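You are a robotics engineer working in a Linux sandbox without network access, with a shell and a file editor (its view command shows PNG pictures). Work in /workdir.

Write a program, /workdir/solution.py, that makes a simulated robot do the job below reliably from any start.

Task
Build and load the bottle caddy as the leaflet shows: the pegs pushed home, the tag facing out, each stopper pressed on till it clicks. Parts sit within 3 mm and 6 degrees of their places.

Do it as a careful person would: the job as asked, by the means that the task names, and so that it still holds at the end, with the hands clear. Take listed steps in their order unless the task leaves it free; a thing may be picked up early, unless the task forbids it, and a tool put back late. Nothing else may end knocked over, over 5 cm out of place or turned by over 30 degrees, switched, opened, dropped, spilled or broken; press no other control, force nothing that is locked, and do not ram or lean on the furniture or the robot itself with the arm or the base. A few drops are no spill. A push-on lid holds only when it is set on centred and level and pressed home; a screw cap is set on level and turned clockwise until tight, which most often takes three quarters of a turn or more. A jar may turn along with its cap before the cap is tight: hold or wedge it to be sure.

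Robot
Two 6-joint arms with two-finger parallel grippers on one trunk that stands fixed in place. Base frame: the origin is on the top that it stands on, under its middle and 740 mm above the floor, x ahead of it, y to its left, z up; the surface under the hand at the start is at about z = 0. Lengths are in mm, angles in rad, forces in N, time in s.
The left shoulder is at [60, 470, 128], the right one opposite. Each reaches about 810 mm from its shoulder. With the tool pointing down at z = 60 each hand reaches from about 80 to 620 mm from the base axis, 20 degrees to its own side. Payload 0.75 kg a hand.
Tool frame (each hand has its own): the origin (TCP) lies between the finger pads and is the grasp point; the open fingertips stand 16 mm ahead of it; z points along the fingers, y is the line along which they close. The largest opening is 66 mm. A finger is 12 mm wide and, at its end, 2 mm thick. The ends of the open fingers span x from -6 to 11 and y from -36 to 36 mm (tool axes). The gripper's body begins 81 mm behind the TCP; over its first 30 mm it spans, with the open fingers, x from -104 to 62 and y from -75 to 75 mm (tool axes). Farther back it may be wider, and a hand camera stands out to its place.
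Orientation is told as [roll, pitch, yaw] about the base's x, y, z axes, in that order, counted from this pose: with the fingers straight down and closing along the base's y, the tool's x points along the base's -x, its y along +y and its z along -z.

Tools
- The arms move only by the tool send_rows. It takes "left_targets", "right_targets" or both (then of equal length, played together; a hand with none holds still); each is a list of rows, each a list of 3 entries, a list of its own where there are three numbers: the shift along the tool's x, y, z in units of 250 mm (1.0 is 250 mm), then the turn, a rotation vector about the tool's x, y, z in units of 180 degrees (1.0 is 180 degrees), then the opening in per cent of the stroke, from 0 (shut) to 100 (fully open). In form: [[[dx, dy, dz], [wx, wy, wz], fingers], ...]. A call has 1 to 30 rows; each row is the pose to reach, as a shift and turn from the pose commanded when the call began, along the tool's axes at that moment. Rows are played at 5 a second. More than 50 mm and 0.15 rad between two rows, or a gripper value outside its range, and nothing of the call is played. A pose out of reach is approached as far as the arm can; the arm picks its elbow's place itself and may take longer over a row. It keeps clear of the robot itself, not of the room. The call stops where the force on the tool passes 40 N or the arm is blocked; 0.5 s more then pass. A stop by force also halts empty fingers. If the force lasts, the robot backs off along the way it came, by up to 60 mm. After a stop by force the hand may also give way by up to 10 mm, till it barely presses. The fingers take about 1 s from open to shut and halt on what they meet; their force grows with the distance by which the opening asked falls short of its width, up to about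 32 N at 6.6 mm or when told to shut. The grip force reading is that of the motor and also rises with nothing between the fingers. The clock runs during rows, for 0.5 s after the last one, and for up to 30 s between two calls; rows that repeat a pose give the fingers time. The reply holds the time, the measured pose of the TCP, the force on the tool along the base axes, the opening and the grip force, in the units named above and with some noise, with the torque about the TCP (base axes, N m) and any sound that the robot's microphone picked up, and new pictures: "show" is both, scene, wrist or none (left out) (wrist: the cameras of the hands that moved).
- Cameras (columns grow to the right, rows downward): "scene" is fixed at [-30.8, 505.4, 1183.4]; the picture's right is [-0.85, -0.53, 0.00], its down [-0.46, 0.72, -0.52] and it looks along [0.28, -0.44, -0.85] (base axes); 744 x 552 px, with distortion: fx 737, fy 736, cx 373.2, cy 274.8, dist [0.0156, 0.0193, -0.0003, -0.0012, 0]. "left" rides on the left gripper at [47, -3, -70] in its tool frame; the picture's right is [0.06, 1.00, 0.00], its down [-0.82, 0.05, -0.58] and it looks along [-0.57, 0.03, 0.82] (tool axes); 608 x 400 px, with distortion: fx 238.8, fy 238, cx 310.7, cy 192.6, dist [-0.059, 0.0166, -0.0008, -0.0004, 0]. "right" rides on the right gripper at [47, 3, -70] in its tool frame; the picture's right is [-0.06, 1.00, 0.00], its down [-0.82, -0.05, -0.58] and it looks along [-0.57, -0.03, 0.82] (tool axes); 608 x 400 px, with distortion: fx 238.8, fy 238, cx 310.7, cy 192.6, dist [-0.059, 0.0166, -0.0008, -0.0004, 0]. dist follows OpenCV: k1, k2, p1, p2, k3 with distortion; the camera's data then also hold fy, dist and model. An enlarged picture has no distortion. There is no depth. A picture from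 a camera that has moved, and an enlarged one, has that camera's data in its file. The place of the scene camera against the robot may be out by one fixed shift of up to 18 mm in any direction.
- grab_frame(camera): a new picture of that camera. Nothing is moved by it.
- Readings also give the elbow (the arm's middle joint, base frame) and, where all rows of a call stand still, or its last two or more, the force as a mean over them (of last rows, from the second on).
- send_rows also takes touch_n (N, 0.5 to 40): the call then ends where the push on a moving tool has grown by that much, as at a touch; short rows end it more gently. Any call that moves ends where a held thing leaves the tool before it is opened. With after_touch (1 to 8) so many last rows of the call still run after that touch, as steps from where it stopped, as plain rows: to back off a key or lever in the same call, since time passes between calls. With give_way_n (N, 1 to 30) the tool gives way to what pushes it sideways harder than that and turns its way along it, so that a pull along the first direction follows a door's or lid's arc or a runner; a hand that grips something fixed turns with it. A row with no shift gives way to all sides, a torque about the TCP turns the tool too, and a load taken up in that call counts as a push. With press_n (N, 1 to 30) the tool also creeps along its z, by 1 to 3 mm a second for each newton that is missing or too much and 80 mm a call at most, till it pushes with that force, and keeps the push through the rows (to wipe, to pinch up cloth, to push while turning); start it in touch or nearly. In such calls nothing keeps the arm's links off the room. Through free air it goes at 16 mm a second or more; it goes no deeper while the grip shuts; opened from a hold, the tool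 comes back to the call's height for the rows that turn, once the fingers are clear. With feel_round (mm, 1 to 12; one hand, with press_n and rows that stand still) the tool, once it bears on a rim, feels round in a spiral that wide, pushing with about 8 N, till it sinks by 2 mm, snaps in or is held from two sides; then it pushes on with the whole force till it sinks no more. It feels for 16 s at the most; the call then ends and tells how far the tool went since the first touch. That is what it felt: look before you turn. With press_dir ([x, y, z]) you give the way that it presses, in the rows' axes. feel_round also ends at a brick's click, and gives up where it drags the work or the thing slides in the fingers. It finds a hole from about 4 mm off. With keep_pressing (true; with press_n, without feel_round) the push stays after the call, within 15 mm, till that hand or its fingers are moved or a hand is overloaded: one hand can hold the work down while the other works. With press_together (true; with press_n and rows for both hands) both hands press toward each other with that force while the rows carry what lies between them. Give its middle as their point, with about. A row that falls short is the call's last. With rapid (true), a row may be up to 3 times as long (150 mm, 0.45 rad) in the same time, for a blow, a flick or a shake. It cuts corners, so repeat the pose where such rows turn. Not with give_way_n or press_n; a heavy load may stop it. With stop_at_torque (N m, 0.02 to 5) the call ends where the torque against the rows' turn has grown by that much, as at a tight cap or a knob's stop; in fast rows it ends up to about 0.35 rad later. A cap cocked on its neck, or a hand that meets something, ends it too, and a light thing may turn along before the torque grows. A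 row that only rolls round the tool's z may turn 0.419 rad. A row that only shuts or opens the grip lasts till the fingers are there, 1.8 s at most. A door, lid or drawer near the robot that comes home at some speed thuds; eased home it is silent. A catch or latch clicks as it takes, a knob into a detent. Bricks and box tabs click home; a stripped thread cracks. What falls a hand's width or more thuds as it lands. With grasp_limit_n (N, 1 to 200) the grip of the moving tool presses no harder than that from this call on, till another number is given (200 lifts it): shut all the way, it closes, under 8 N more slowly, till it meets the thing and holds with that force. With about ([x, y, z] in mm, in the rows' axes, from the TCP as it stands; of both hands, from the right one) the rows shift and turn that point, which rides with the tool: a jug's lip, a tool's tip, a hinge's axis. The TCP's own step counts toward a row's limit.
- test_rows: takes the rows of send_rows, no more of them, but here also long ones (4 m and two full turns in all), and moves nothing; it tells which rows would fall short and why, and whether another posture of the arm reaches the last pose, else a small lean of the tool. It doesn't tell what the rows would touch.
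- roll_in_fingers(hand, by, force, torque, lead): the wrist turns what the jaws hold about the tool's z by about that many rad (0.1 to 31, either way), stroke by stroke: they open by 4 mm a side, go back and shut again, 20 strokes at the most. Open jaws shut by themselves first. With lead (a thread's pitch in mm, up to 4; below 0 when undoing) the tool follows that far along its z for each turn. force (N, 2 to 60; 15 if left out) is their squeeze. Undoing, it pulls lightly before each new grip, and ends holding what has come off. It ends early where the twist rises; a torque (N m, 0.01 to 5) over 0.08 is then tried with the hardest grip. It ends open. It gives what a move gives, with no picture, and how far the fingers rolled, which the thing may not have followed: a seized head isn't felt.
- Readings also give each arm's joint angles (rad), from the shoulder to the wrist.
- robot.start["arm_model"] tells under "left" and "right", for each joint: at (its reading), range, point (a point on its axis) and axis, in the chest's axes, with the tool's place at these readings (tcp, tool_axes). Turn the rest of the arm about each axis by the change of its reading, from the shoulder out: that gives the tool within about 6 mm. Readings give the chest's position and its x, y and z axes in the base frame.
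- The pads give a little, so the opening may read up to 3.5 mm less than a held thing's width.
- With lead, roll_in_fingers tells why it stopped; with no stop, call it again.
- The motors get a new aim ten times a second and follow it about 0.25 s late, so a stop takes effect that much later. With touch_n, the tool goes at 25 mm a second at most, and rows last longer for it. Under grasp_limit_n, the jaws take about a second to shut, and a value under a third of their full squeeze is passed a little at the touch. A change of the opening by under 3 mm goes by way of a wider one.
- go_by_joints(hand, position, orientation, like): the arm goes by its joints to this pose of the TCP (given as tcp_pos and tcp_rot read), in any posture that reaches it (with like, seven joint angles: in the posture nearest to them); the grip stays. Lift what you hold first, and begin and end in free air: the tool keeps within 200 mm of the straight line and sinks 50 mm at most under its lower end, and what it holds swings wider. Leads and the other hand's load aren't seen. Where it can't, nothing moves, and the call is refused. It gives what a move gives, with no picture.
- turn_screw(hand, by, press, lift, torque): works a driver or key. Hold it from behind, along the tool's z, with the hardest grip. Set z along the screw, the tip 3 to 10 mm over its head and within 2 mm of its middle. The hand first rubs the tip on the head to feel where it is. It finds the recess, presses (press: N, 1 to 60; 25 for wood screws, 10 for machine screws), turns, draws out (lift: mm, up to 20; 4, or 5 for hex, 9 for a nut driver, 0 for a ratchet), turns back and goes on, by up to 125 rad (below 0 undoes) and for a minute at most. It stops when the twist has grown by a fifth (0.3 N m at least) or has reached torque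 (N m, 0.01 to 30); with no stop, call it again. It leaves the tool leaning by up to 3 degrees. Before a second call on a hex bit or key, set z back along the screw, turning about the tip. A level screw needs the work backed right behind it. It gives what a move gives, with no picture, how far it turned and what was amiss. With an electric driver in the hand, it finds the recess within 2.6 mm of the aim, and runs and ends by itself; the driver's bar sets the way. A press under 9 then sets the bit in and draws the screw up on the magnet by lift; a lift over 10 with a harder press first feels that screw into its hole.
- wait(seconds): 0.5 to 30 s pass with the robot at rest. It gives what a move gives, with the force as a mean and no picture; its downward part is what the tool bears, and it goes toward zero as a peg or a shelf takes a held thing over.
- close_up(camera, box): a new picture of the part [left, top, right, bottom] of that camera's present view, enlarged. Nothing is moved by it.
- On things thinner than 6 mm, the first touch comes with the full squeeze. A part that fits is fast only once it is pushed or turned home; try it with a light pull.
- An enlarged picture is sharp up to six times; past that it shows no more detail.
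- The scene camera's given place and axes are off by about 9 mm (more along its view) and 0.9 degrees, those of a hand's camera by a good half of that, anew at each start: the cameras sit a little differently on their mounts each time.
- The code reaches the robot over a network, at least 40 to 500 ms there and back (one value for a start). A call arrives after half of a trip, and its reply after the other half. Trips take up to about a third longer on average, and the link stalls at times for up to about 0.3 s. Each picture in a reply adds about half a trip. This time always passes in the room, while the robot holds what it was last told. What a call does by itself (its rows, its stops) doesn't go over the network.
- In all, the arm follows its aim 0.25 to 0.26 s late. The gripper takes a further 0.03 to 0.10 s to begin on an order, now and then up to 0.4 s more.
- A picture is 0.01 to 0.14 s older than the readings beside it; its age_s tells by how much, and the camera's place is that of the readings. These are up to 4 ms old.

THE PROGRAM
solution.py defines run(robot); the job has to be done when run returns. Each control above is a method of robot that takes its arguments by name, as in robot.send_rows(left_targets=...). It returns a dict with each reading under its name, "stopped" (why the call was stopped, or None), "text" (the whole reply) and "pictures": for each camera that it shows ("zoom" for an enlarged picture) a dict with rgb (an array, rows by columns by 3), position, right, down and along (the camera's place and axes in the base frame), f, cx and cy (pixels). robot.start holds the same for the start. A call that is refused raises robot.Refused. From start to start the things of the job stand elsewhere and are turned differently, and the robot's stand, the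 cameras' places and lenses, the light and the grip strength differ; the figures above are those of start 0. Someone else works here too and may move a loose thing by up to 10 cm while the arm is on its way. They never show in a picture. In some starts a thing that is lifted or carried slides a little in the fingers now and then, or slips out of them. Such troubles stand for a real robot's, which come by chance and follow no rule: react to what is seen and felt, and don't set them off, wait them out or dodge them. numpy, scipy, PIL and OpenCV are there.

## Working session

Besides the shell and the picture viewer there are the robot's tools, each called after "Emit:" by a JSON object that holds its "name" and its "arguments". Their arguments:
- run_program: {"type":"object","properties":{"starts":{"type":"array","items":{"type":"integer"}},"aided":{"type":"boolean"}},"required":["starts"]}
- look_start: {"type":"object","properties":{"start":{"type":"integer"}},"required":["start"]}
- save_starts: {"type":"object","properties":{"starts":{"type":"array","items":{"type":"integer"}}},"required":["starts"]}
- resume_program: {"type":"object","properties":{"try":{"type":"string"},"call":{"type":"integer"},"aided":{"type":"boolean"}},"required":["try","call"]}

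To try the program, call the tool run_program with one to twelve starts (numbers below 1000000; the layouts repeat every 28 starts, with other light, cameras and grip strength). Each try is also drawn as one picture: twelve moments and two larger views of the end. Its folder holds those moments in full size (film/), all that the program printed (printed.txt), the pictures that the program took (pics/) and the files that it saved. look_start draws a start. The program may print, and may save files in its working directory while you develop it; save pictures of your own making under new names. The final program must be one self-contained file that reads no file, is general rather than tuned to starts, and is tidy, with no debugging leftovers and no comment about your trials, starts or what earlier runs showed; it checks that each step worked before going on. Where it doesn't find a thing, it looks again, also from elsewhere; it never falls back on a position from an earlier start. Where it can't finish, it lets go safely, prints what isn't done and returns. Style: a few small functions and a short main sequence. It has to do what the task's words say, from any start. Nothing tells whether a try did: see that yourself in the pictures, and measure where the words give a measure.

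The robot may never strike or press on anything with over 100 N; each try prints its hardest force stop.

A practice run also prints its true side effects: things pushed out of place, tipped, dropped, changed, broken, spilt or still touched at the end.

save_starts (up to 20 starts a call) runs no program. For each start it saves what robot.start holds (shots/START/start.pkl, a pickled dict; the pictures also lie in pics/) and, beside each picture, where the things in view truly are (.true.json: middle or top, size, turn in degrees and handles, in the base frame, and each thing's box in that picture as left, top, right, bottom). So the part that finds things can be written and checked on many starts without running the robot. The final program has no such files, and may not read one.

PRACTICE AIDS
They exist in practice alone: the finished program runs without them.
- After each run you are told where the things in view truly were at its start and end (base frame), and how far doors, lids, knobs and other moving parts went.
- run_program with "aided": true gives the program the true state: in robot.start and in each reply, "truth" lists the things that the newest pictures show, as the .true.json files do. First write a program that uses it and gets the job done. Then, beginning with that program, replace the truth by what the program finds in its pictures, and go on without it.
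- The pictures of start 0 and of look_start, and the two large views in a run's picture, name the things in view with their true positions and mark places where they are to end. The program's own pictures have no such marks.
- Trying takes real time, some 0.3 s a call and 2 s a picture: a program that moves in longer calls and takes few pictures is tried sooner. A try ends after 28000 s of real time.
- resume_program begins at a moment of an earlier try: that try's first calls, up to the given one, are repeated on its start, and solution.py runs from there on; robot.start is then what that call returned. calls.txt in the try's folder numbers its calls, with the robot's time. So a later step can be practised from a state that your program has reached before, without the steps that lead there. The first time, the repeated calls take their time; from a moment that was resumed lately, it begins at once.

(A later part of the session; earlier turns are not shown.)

```bash
cd /workdir && cat src/f_arm.py src/j_handle.py src/g_look.py
```

```text
# ---------------------------------------------------------------- an arm and its camera

FINGER_OUTLINE = np.array([(17.9, 23.9, -33.7), (8.1, 1.5, 16), (8.1, -0.1, 15.9), (-2, -0.1, 16), (-20.1, 4.95, -34)])
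FINGER_HULLS = [[(8.5, -0.5, 16.5), (8.5, 2, 16.5), (-2.5, -0.5, 16.5), (-27, 5, -50), (-27, 30, -50),
                 (22, 4, -45), (21, 30, -45)],
                [(x, y, z) for x, z in ((24, -40), (30, -44), (33, -52), (30, -68), (-27, -50), (-20, -70))
                 for y in (4, 31)]]
SLACK = np.array([3.5, 12, 4, 2.5, 2.5, 2.5]) / 1000
STIFFNESS = np.array([70, 280, 320, 90, 140, 30]) * 1000
STRIDE = np.array([34, 34, 26, 16, 16, 9])
PAD = shift(3, 0, 11)
DROOP = np.array([0, -15, -11, 0, 0, 0]) / 1000


def finger_points(points, width, side):
    return np.add(points, (0, width / 2, 0)) * (1, side, 1)


class Linkage(Frame):
    """The tool as seen from the shoulder; its errors are those of the joints' readings."""

    def __init__(self, parent):
        super().__init__(np.eye(4), parent)
        self.joints, self.offsets = np.zeros(6), np.zeros(6)

    def effects(self):
        return adjoint(self.parent.pose) @ joint_effects(self.joints + self.offsets, np.zeros(3))

    def correct(self, error):
        self.offsets = self.offsets + error
        self.local = chain(self.joints + self.offsets)[6]

    def spread(self, doubt, axes=None):
        return np.diag(doubt) * DEG


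class Arm(Frame):
    """One arm; its pose is that of the tool."""

    def __init__(self, robot, side, world):
        self.robot, self.side, self.world, self.partner = robot, side, world, None
        self.shoulder = shift(60, 470 if side == "left" else -470, 128)
        self.base = world.loosen(Frame(self.shoulder), (1, 1, 1.5, 0.25, 0.25, 0))
        super().__init__(np.eye(4), world.loosen(Linkage(self.base), (1, 0.5, 0.4, 2.2, 1.8, 2.2)))
        self.note(robot.start)
        self.aim, self.sense, self.sag = self.joints, np.zeros(6), np.zeros(6)
        self.opening, self.touching, self.anchored, self.failed_takes = STROKE, False, False, []
        self.lens = View(robot.start["pictures"][side])
        self.mount = inverse(self.read) @ self.lens.told
        self.camera = world.loosen(Frame(self.mount, self), (5, 4, 7, 0.5, 0.5, 0.5), self.pose @ self.mount)

    @property
    def joints(self):
        return self.parent.joints

    @property
    def load(self):
        return next((thing for thing in self.world.things if thing.parent is self), None)

    @property
    def halted(self):
        return bool(self.reply["stopped"]) or "out of reach" in self.reply["text"]

    def note(self, reply):
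        read = shift(*reply[self.side + "_tcp_pos"])
        read[:3, :3] = Rotation.from_euler("xyz", reply[self.side + "_tcp_rot"]).as_matrix() @ DOWN[:3, :3]
        self.reply, self.width = reply, reply[self.side + "_gripper_width"]
        self.note_pose(read)

    def note_pose(self, read):
        """Take a new reading; what was learnt of the arm's error at the old posture fades."""
        joints = posture(inverse(self.shoulder) @ read)
        keep = np.exp(-norm(joints - self.joints))
        self.read, self.parent.joints = read, joints
        self.parent.correct(0)
        self.local = from_twist(keep * to_twist(self.local))
        self.world.loosen(self, np.repeat([0.6, 0.22], 3) * np.sqrt(1 - keep ** 2), keep=keep)

    def call(self, control, **arguments):
        try:
            reply = control(**arguments)
        except self.robot.Refused as refusal:
            self.give_up_aim()
            raise Trouble(f"the robot refused a move: {refusal}") from refusal
        self.note(reply)
        self.partner.note(reply)
        self.world.heard += re.findall(r"\b(snap|pop)\b", reply["text"])
        return reply

    def view(self, picture):
        view = View(picture, self.camera).recalled()
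        for hull, side in itertools.product(FINGER_HULLS, (1, -1)):
            corners = view.project(apply(self.pose, finger_points(hull, self.width, side)))
            cv2.fillConvexPoly(view.free, cv2.convexHull(np.clip(corners, -3e4, 3e4).astype(np.int32)), 0)
        self.partner.mask(view)
        return view

    def mask(self, view):
        """Mark what this arm hides in another camera's view."""
        centres, radii = self.balls(self.joints)
        centres = centres - view.pose[:3, 3]
        rows, columns = view.free.shape
        rays = unit(view.rays(np.dstack(np.meshgrid(np.arange(2, columns, 4), np.arange(2, rows, 4)))))
        hidden = (rays @ centres.T > np.sqrt(abs((centres ** 2).sum(1) - (1.1 * radii + 3) ** 2))).any(2)
        view.free *= cv2.resize(1 - hidden.astype(np.uint8), (columns, rows), interpolation=cv2.INTER_NEAREST)

    def zoom(self, points, margin):
        """An enlarged view of the points with so many mm around them."""
        local = apply(inverse(self.camera.pose), points)
        flat = local[:, :2] / np.maximum(local[:, 2:], 20)
        pixels = self.lens.centre + self.lens.f * flat / (1 + 0.045 * (flat ** 2).sum(1, keepdims=True))
        size = np.array(self.lens.free.shape[::-1])
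        low, high = np.clip([pixels.min(0), pixels.max(0)], 0, size)
        half = size / 2 * np.clip(((high - low + 2 * margin * self.lens.f / local[:, 2].mean()) / size).max(), 0.17, 1)
        middle = np.clip((low + high) / 2, half, size - half)
        box = np.round(np.r_[middle - half, middle + half]).astype(int).tolist()
        return self.view(self.robot.close_up(camera=self.side, box=box)["pictures"]["zoom"])

    def finger_edges(self, view, fingers, others):
        line = np.concatenate([np.linspace(a, b, int(norm(b - a)) + 2, endpoint=False)
                               for a, b in zip(FINGER_OUTLINE, FINGER_OUTLINE[1:])])
        parts = []
        for side in (1, -1):
            points = apply(fingers.pose, finger_points(line, self.width, side))
            pixels = view.project(points)
            parts.append((points[:-1], pixels[:-1], unit(np.diff(pixels, axis=0)) @ [[0, side], [-side, 0]]))
        points, pixels, normals = (np.concatenate(column) for column in zip(*parts))
        keep = view.shows(pixels)
        return points[keep], pixels[keep], normals[keep], np.tile([0.4, 0, 0], (keep.sum(), 1))

    def find_fingers(self, pictures):
        """Learn how the camera sits on the hand from the dark outline that all these pictures share."""
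        grey = np.percentile([picture["rgb"].max(2) for picture in pictures], 60, axis=0)
        view = self.view({**pictures[-1], "rgb": np.dstack([grey] * 3)})
        fingers = Thing("fingers", None, np.eye(4), self)
        view.free[3:-3, 3:-3] = 1
        match = self.world.match(view, fingers, edges=self.finger_edges)
        if match.share > 0.6:
            self.world.learn(view, fingers, match)

    def postures(self, tools):
        return posture(inverse(self.base.pose) @ tools @ inverse(self.local)) - self.parent.offsets

    def balls(self, joints, opening=None, load=None):
        """Centres and radii of the balls that cover the arm and its load, a (shape, grip) pair."""
        frames = [self.base.pose @ frame for frame in chain(joints + self.parent.offsets)]
        links = [(frames[6], hand_balls(self.width if opening is None else opening)),
                 (frames[2], np.array([(0, 0, z, 38.0) for z in range(0, 280, 45)])),
                 (frames[1], np.array([(-z / 6, 0, z, 42.0) for z in range(170, 290, 55)]))]
        if load is not None:
            links.append((frames[6] @ load[1], shape_balls(load[0])))
        centres = [ball[:, :3] @ np.swapaxes(frame[..., :3, :3], -1, -2) + frame[..., None, :3, 3]
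                   for frame, ball in links]
        return np.concatenate(centres, -2), np.concatenate([ball[:, 3] for _, ball in links])

    def room(self, joints, opening=None, load=None, ignore=(), partner=True):
        """For each posture, the least gap between the arm and the things."""
        centres, radii = self.balls(joints, opening, load)
        gap = np.min([gaps(thing, centres) for thing in self.world.things
                      if thing.parent is not self and thing not in ignore], axis=0)
        if partner:
            theirs, sizes = self.partner.balls(self.partner.joints)
            gap = np.minimum(gap, (norm(centres[..., None, :] - theirs[12:], axis=-1) - sizes[12:]).min(-1) - 12)
        return np.minimum((gap - radii).min(-1), foot_gap(joints) + 12)

    def upright(self, path):
        """The path with the wrist bent so that the load doesn't tilt on the way, and how far it still swings out."""
        tools, load = chain(path)[6], self.load
        ups = (tools[:, :3, :3] @ unit(np.linspace(tools[0, 2, :3], tools[-1, 2, :3], len(path)))[..., None])[..., 0]
        wrists = tools @ shift(z=-HAND)
        tilts = unit(np.cross(ups, UP)) * np.arccos(np.clip(ups[:, 2:], -1, 1))
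        wrists[:, :3, :3] = Rotation.from_rotvec(tilts).as_matrix() @ wrists[:, :3, :3]
        level = np.clip(posture(wrists @ shift(z=HAND)), np.minimum(LOWEST, path), np.maximum(HIGHEST, path))
        lever = norm(apply(load.local, load.shape.bounds.mean(0)) - PAD[:3, 3])
        if lever < 40 or abs(np.diff(level, axis=0)).max() > 0.3:
            level = path
        return level, lever * norm((chain(level)[6] - wrists)[:, 2, :3], axis=1).max()

    def route(self, goal):
        """A path of postures to the goal that keeps clear of everything."""
        load = self.load and (self.load.shape, self.load.local)
        opening = max(self.width, self.opening)
        start_room, goal_room = self.room(np.array([self.joints, goal]), opening, load)

        def rated(vias):
            stops, swing = [self.joints, *vias, goal], 0
            path = np.concatenate([np.linspace(a, b, int(norm((b - a) * STRIDE)) + 2) for a, b in zip(stops, stops[1:])])
            if load:
                path, swing = self.upright(path)
                stops = path[::-2][::-1]
            wanted = np.minimum(start_room + 3 * norm((path - path[0]) * STRIDE, axis=1),
                                goal_room + 3 * norm((path - goal) * STRIDE, axis=1))
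            lack = np.maximum(np.minimum(35, wanted - 3) - self.room(path, opening, load), 0)
            cramp = max(0, min(0, *joint_room(path[[0, -1]])) - joint_room(path).min())
            return lack.max() + lack.mean() + max(0, swing - 12) / 3 + 100 * cramp, vias, [*stops[1:-1], goal]

        best = rated([])
        for attempt in range(300):
            if best[0] < 1 + attempt / 50:
                break
            if attempt < 30 or attempt % 4 == 0 or not len(best[1]):
                vias = [self.raised(end, min(attempt / 20, 1.5)) for end in (self.joints, goal)]
                vias = vias if attempt % 3 else [np.mean(vias, axis=0)]
            else:
                change = CHANCE.normal(size=np.shape(best[1])) * CHANCE.uniform(0, 2.5, (len(best[1]), 1)) / STRIDE
                vias = np.clip(best[1] + change, LOWEST, HIGHEST)
            best = cheapest([best, rated(vias)])
        if best[0] > 22:
            raise Trouble(f"the {self.side} arm finds no free way")
        return best[2]

    @staticmethod
    def raised(joints, boldness):
        tool = chain(joints)[6]
        lifted = shift(z=max(0, CHANCE.uniform(70, 250 + 60 * boldness) - tool[2, 3])) @ tool
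        for inward in np.arange(0, 0.7, 0.05):
            via = posture(shift(*-inward * tool[:2, 3]) @ lifted)
            if joint_room(via) > 0 and abs(via[5] - joints[5]) < 2:
                break
        return np.clip(via + boldness * CHANCE.normal(size=6) * 0.2, LOWEST, HIGHEST)

    def anchor(self):
        """Make the robot's commanded pose equal to the aim that is kept here, as it is not after a halt."""
        tool = shift(z=9) @ self.read
        with suppress(Trouble):
            self.call(self.robot.go_by_joints, hand=self.side, position=tool[:3, 3].tolist(),
                      orientation=Rotation.from_matrix((tool @ DOWN)[:3, :3]).as_euler("xyz").tolist(),
                      like=list(self.reply[self.side + "_joint angles"]))
            self.aim, self.sense, self.anchored = posture(inverse(self.shoulder) @ tool), np.zeros(6), not self.halted

    def give_up_aim(self):
        self.aim, self.sense, self.anchored = self.joints, np.zeros(6), False

    def row(self, origin, aim):
        """Take on a new aim; the row that leads there in a call that began at the origin."""
        self.sense, self.aim = np.clip(self.sense + (aim - self.aim) / SLACK, -1, 1), aim
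        twist = to_twist(inverse(chain(origin)[6]) @ chain(aim)[6])
        return [(twist[:3] / 250).tolist(), (twist[3:] / np.pi).tolist(), 100 * self.opening / STROKE]

    def play(self, stops, pace=1.0, rest=0, **options):
        """Send the aim through the postures; returns the reply."""
        path, before = [], self.joints
        for a, b in zip([self.aim] + list(stops), stops):
            poses = chain(np.linspace(a, b, 21))[6]
            steps = np.array([to_twist(inverse(p) @ q) for p, q in zip(poses, poses[1:])])
            size = 20 * max(norm(steps[:, :3], axis=1).max() / 48, norm(steps[:, 3:], axis=1).max() / 0.145)
            path += list(np.linspace(a, b, int(size / pace) + 2)[1:])
        path += path[-1:] * rest
        while path:
            origin, rows = self.aim, []
            while path and len(rows) < 30 and (not rows or norm(rows[-1][1]) < 0.9):
                rows.append(self.row(origin, path.pop(0)))
            reply = self.call(self.robot.send_rows, **{self.side + "_targets": rows}, **options)
            if self.halted:
                self.give_up_aim()
                return reply
        if not self.touching:
            trust = min(1, 0.4 + 10 * norm(self.joints - before))
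            self.sag = self.sag + trust * (self.aim - self.joints - SLACK * self.sense - self.sag)
        return reply

    def travel(self, tool, pace=1.0):
        """Go to a tool pose by a free way, and come to rest."""
        goal = self.postures(tool)
        if joint_room(goal) < -0.15:
            raise Trouble(f"the {self.side} arm can't reach there")
        if not self.anchored:
            self.anchor()
        reply = self.play([stop + DROOP for stop in self.route(goal)], pace, rest=1)
        if abs(self.joints - goal).max() > 0.15:
            raise Trouble(f"the {self.side} arm was held up on its way: {reply['stopped']}")

    def glide(self, tool, speed=80, **options):
        """Go to a tool pose in a straight line, at so many mm a second."""
        twist = to_twist(inverse(self.pose) @ tool)
        count = int(5 * max(norm(twist[:3]), 200 * norm(twist[3:])) / speed) + 1
        self.follow([self.pose @ from_twist(twist * (k + 1) / count) for k in range(count)], **options)

    def follow(self, tools, **options):
        """Go through tool poses, five a second, making up for the joints' sag and slack."""
        line = self.postures(np.array([self.pose] + tools))
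        if joint_room(line[1:]).min() < min(-0.12, joint_room(line[0])) or abs(np.diff(line, axis=0)).max() > 1:
            raise Trouble(f"the {self.side} arm can't reach there")
        sense, stops = self.sense, []
        for before, joints in zip(line, line[1:]):
            sense = np.clip(sense + (joints - before) / 0.003, -1, 1)
            stops.append(joints + self.sag + SLACK * sense)
        if "out of reach" in self.play(stops, **options)["text"]:
            raise Trouble(f"the {self.side} arm falls short")

    @contextmanager
    def in_touch(self):
        """Keep the allowance for sag as it is, so that what the hand meets isn't taken for sag."""
        self.touching = True
        try:
            yield
        finally:
            self.touching = False

    def onward(self, tool, way, step, blocked=0.0):
        """The aim a step on along way and nearer to the line through a tool pose; a blocked step adds 3 N instead."""
        miss = (0.5 - 0.3 * blocked) * self.miss(tool, PAD[:3, 3])
        miss[:3] += way * (step * (1 - blocked) - miss[:3] @ way)
        effects = joint_effects(self.joints, apply(self.parent.local, PAD[:3, 3]))
        return self.aim + np.linalg.solve(effects, miss) + 3 * blocked * way @ effects[:3] / STIFFNESS

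    def miss(self, tool, point):
        """The shift of a point, given in the tool's axes, and the turn that are left to reach a tool pose."""
        return np.r_[apply(tool, point) - apply(self.pose, point), to_twist(tool @ inverse(self.pose))[3:]]

    def settle(self, tool, allowed, axes=None, point=(0, 0, 0), tries=6):
        """Nudge the arm till the point is within so many mm and degrees along the axes; the shoulder is spared."""
        axes = (tool if axes is None else axes)[:3, :3]
        scale = np.kron(np.eye(2), axes.T) / (allowed * np.repeat([1, DEG], 3))[:, None]
        for attempt in range(tries + 1):
            miss = scale @ self.miss(tool, point)
            if abs(miss).max() < 1 or attempt == tries:
                return abs(miss).max()
            effects = scale @ joint_effects(self.joints + self.parent.offsets, apply(self.parent.local, point))
            step = np.linalg.solve(effects.T @ effects + np.diag([15, 120, 20, 40, 40, 15]) ** 2, effects.T @ miss)
            sense = np.clip(self.sense + step / 0.002, -1, 1)
            self.play([self.aim + 0.8 * step + SLACK * (sense - self.sense)])

    def open(self, width, **options):
        self.opening = float(np.clip(width, 0, STROKE))
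        return self.play([self.aim], **options)


# ---------------------------------------------------------------- taking, watching, pressing and letting go

CREPT, SLID, SWUNG = (1, 0.3, 1, 0.6, 1.5, 0.4), (5, 0.5, 5, 2, 7, 1), (14, 1, 14, 4, 22, 2)
GRIPPED, SEATED = (1.2, 0.8, 1.2, 1, 1, 1), (0.5, 0.5, 0.2, 0.2, 0.2, 0.3)
ROUND = range(0, 360, 30)


def grips_at(spots, leans, yaws=(0,), frame=np.eye(4)):
    """Costs and tool poses that bring the pads to these (x, z) spots, at leans and yaws in degrees."""
    grips = [((min(abs(lean), 180 - lean) / 35) ** 2,
              frame @ turn(z=yaw * DEG) @ shift(x, 0, z) @ turn(y=lean * DEG) @ turn(z=flip))
             for (x, z), lean, yaw, flip in itertools.product(spots, leans, yaws, (0, np.pi))]
    return np.array([cost for cost, _ in grips]), np.array([grip for _, grip in grips]) @ DOWN @ inverse(PAD)


def in_sight(arm, thing):
    """Measure a thing that stands on the table, in the stand or in the caddy; tells whether it was seen."""
    world, view = arm.world, arm.zoom(thing.corners, 20)
    if thing.parent:
        seen = world.observe(view, thing.parent, 0, NUDGED, SHOVED)
        if thing.parent.shape is CADDY:
            return world.observe(view, thing) or seen
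        world.loosen(thing, RATTLED, thing.pose)
    return world.observe(view, thing, 0, NUDGED, SHOVED)


def look_at(arm, thing):
    if not in_sight(arm, thing):
        look_for(arm, thing)
        raise Trouble(f"the {thing.name} was not where it had been")


def take(arm, thing, grip, width, lift):
    """Look at the thing from close by, grip it and lift it."""
    park(arm.partner)
    arm.failed_takes.append(arm.postures(thing.pose @ grip))
    arm.travel(thing.pose @ grip @ shift(z=-HOVER))
    arm.open(width + 44)
    look_at(arm, thing)
    arm.glide(thing.pose @ grip @ shift(z=-34), 60)
    if not in_sight(arm, thing):
        arm.glide(thing.pose @ grip @ shift(z=-HOVER), 60)
        look_at(arm, thing)
    arm.opening = width + 18
    arm.glide(thing.pose @ grip @ shift(z=-30), 40)
    arm.glide(thing.pose @ grip, 30)
    with arm.in_touch():
        arm.settle(thing.pose @ grip, (1.6, 1.2, 1.6, 1.2, 2, 1.2), tries=3)
        if arm.open(0)["stopped"] or not -3 < arm.width - width < 2.5 + 10 * abs(grip[2, 1]):
            arm.open(width + 18)
            arm.glide(arm.pose @ shift(z=-HOVER), 60)
            raise Trouble(f"the fingers missed the {thing.name}")
    arm.failed_takes.pop()
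    held = inverse(arm.pose) @ thing.pose
    arm.world.place(thing, shift(y=-(held @ grip)[1, 3]) @ held, GRIPPED, arm, arm.pose @ PAD)
    if lift:
        arm.glide(shift(z=lift) @ arm.pose, 40)
        check_load(arm, arm.zoom(thing.corners, 8))


def check_load(holder, view, creep=CREPT):
    """Learn from a view how the held thing sits in the fingers; tells whether it was seen."""
    if holder.width < 1:
        raise Trouble(f"the {holder.load.name} has slipped out")
    return holder.world.observe(view, holder.load, creep, SLID, SWUNG, axes=holder.pose @ PAD)


def watch(holder, caddy, points, margin=25, both=False, bottle=None):
    """Measure the held thing against the caddy, or a bottle in it, with the other hand's camera or with both."""
    thing, world, place_seen, thing_seen = holder.load, holder.world, False, False
    for arm in (holder.partner, holder):
        if both or not (place_seen and thing_seen):
            view = arm.zoom(points, margin)
            place_seen |= world.observe(view, caddy, *([0] if place_seen else [NUDGED, SHOVED]))
            place_seen |= bool(bottle) and world.observe(view, bottle, (0.7, 0.7, 0, 0, 0, 0))
            thing_seen |= check_load(holder, view, 0 if thing_seen else CREPT)
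    if not (place_seen and thing_seen):
        raise Trouble(f"the {thing.name} isn't seen at the caddy")


def let_go(arm, parent=None, gap=10):
    """Open the fingers a little; the thing then belongs to the parent."""
    thing = arm.load
    local = thing.pose if parent is None else inverse(parent.pose) @ thing.pose
    with arm.in_touch():
        arm.open(arm.width + gap, rest=3)
    arm.world.place(thing, local, (1.5, 1.5, 1.5, 1, 1, 2), parent)


def best_poke(arm, spot, way, partner=False):
    """The cost, arm and tool pose with which the shut fingertips best press along way on a spot."""
    _, grips = grips_at([(0, 0)], range(0, 61, 15), ROUND, shift(*spot))
    grips = grips @ shift(z=-5)
    aligned = grips[:, :3, 2] @ way
    costs = 4 * (1 - aligned) + sum(strain(arm, shift(*-out * way) @ grips, 4, (), partner, 0) for out in (9, 45))
    costs[(aligned < -0.3) | (joint_room(arm.postures(shift(*25 * way) @ grips)) < -0.1)] = np.inf
    return costs.min(), arm, grips[costs.argmin()]


def fingertips_to(arm, caddy, tool, way):
    """Bring the shut fingertips close before a tool pose, which like way is given in the caddy's frame."""
    arm.opening = 4
    arm.travel(caddy.pose @ shift(*-45 * way) @ tool)
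    arm.world.observe(arm.zoom(caddy.corners, 20), caddy, 0, NUDGED)
    arm.glide(caddy.pose @ shift(*-10 * way) @ tool, 35)
    arm.settle(caddy.pose @ shift(*-8 * way) @ tool, (1.5, 1.5, 2, 3, 3, 3), point=PAD[:3, 3], tries=3)


def move_together(aims, rows):
    """Move the aims of one arm or both in one call, and rest."""
    targets = {arm.side + "_targets": [arm.row(origin, aim) for origin in [arm.aim]
                                       for aim in [*np.linspace(origin, goal, rows + 1)[1:], goal, goal]]
               for arm, goal in aims.items()}
    first = next(iter(aims))
    first.call(first.robot.send_rows, **targets)
    for arm in aims if first.halted else ():
        arm.give_up_aim()


def push(pushes, most, beyond=7):
    """Each arm presses along its way to beyond a tool pose, or till a click or so many newtons; then it eases."""
    def way_left():
        return np.array([arm.miss(tool, PAD[:3, 3])[:3] @ way for arm, tool, way in pushes])

    first, heard = pushes[0][0], len(pushes[0][0].world.heard)
    left, blocked = [way_left()] * 3, np.zeros(len(pushes))
    for count in range(25):
        move_together({arm: arm.onward(tool, way, 3, share) for (arm, tool, way), share in zip(pushes, blocked)}, 1)
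        left.append(way_left())
        blocked = np.clip(1 - (left[-2] - left[-1]) / 2, 0, 1)
        force = np.mean([-way @ arm.reply.get(arm.side + "_mean force", -40 * way) for arm, _, way in pushes])
        stalled = count > 3 and (left[-3] - left[-1]).sum() < 1.5
        clicked = first.world.heard[heard:][-1:] == ["snap"]
        if clicked or first.halted or force > most + 6 * (not stalled) or left[-1].mean() < -beyond:
            break
    move_together({arm: arm.postures(shift(*way) @ arm.pose) + arm.sag for arm, _, way in pushes}, 5)


# ---------------------------------------------------------------- choosing where to look from and how to grip

SIGHT_LINE = shift(47, 0, -70) @ turn(y=-10 * DEG)
HOVER = 70.0


def aiming(eye, spot, roll):
    """The tool pose that shows a spot in the part of the picture which the fingers leave free."""
    along = unit(np.subtract(spot, eye))
    lean = turn(*unit(np.cross(-UP, along)) * np.arccos(-along[2]))
    return shift(*eye) @ lean @ turn(z=roll) @ DOWN @ inverse(SIGHT_LINE)


def park(arm):
    home = arm.shoulder @ shift(230, 0, 200) @ DOWN
    if norm((home - arm.pose)[:3, 3]) > 50:
        arm.travel(home)


def strain(arm, tools, opening=None, ignore=(), partner=False, least=2.0):
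    """How awkward each tool pose is; without end if it is out of reach or too near to something."""
    joints = arm.postures(tools)
    spare = joint_room(joints)
    cost = np.full(spare.shape, np.inf)
    if (spare > 0).any():
        room = arm.room(joints[spare > 0], opening, ignore=ignore, partner=partner) - least
        cost[spare > 0] = np.where(room > 0, np.exp(-abs(room) / 6) + np.exp(-spare[spare > 0] / 0.2), np.inf)
    tried = sum(np.exp(-norm((joints - failed) * STRIDE, axis=-1) / 8) for failed in arm.failed_takes)
    return cost + 0.8 * tried + 4 / (1 + np.exp(foot_gap(joints) / 5))


def view_from_aside(arm, points, wanted=None, distance=300, steepness=0.25):
    """Bring the camera to where it sees the points freely, if possible along one of the wanted directions."""
    spot = np.mean(points, axis=0)
    ways = unit(CHANCE.normal(size=(1300, 3)))
    ways = ways[ways[:, 2] > steepness]
    stretch = 0.85 + CHANCE.exponential(0.35, len(ways))
    eyes = spot + ways * distance * stretch[:, None]
    rolls = np.arctan2(-ways[:, 1], -ways[:, 0]) + CHANCE.normal(size=len(ways)) * ways[:, 2] ** 4 * 2
    tools = np.array([aiming(eye, spot, roll) for eye, roll in zip(eyes, rolls)])
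    cost = strain(arm, tools, partner=True, least=25) + 0.15 * norm(arm.postures(tools) - arm.joints, axis=1)
    cost += 4 * np.maximum(stretch - 1.25, 0)
    if wanted is not None:
        cost += 6 * (1 - (ways @ np.transpose(wanted)).max(1))
    centres, radii = arm.partner.balls(arm.partner.joints)
    best = np.argsort(cost)[:30]
    for k in best:
        rays = points - eyes[k]
        nearest = eyes[k] + np.clip((centres - eyes[k]) @ rays.T / (rays ** 2).sum(1), 0, 1)[..., None] * rays
        hidden = (norm(nearest - centres[:, None], axis=2) < radii[:, None] + 3).any(0)
        for thing in arm.world.things:
            if gaps(thing, points).min() > 3:
                hidden |= thing.shape.cast(apply(inverse(thing.pose), eyes[k]), rays @ thing.pose[:3, :3])[0] < 1
        cost[k] += 8 * hidden.mean()
    if not np.isfinite(cost.min()):
        raise Trouble(f"the {arm.side} camera can't get a view")
    arm.travel(tools[best[np.argmin(cost[best])]])
    if arm.opening < STROKE and not arm.load:
        arm.open(STROKE)


def survey(arm):
    """Pictures of the arm's half of the table from high above."""
    side, pictures = np.sign(arm.shoulder[1, 3]), []
    for eye, spot, roll in (((300, 470, 410), (300, 500), -90), ((320, 330, 410), (320, 320), -90),
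                            ((280, 230, 420), (280, 150), -90), ((280, 130, 410), (290, 0), -90),
                            ((170, 150, 410), (140, 150), 0), ((200, 260, 430), (320, 170), 0),
                            ((290, 130, 420), (500, 190), 10)):
        tool = aiming(np.multiply(eye, (1, side, 1)), (spot[0], side * spot[1], 0), side * roll * DEG)
        pictures.append(arm.play([arm.postures(tool)], rest=2, show="wrist")["pictures"][arm.side])
    park(arm)
    return pictures
```

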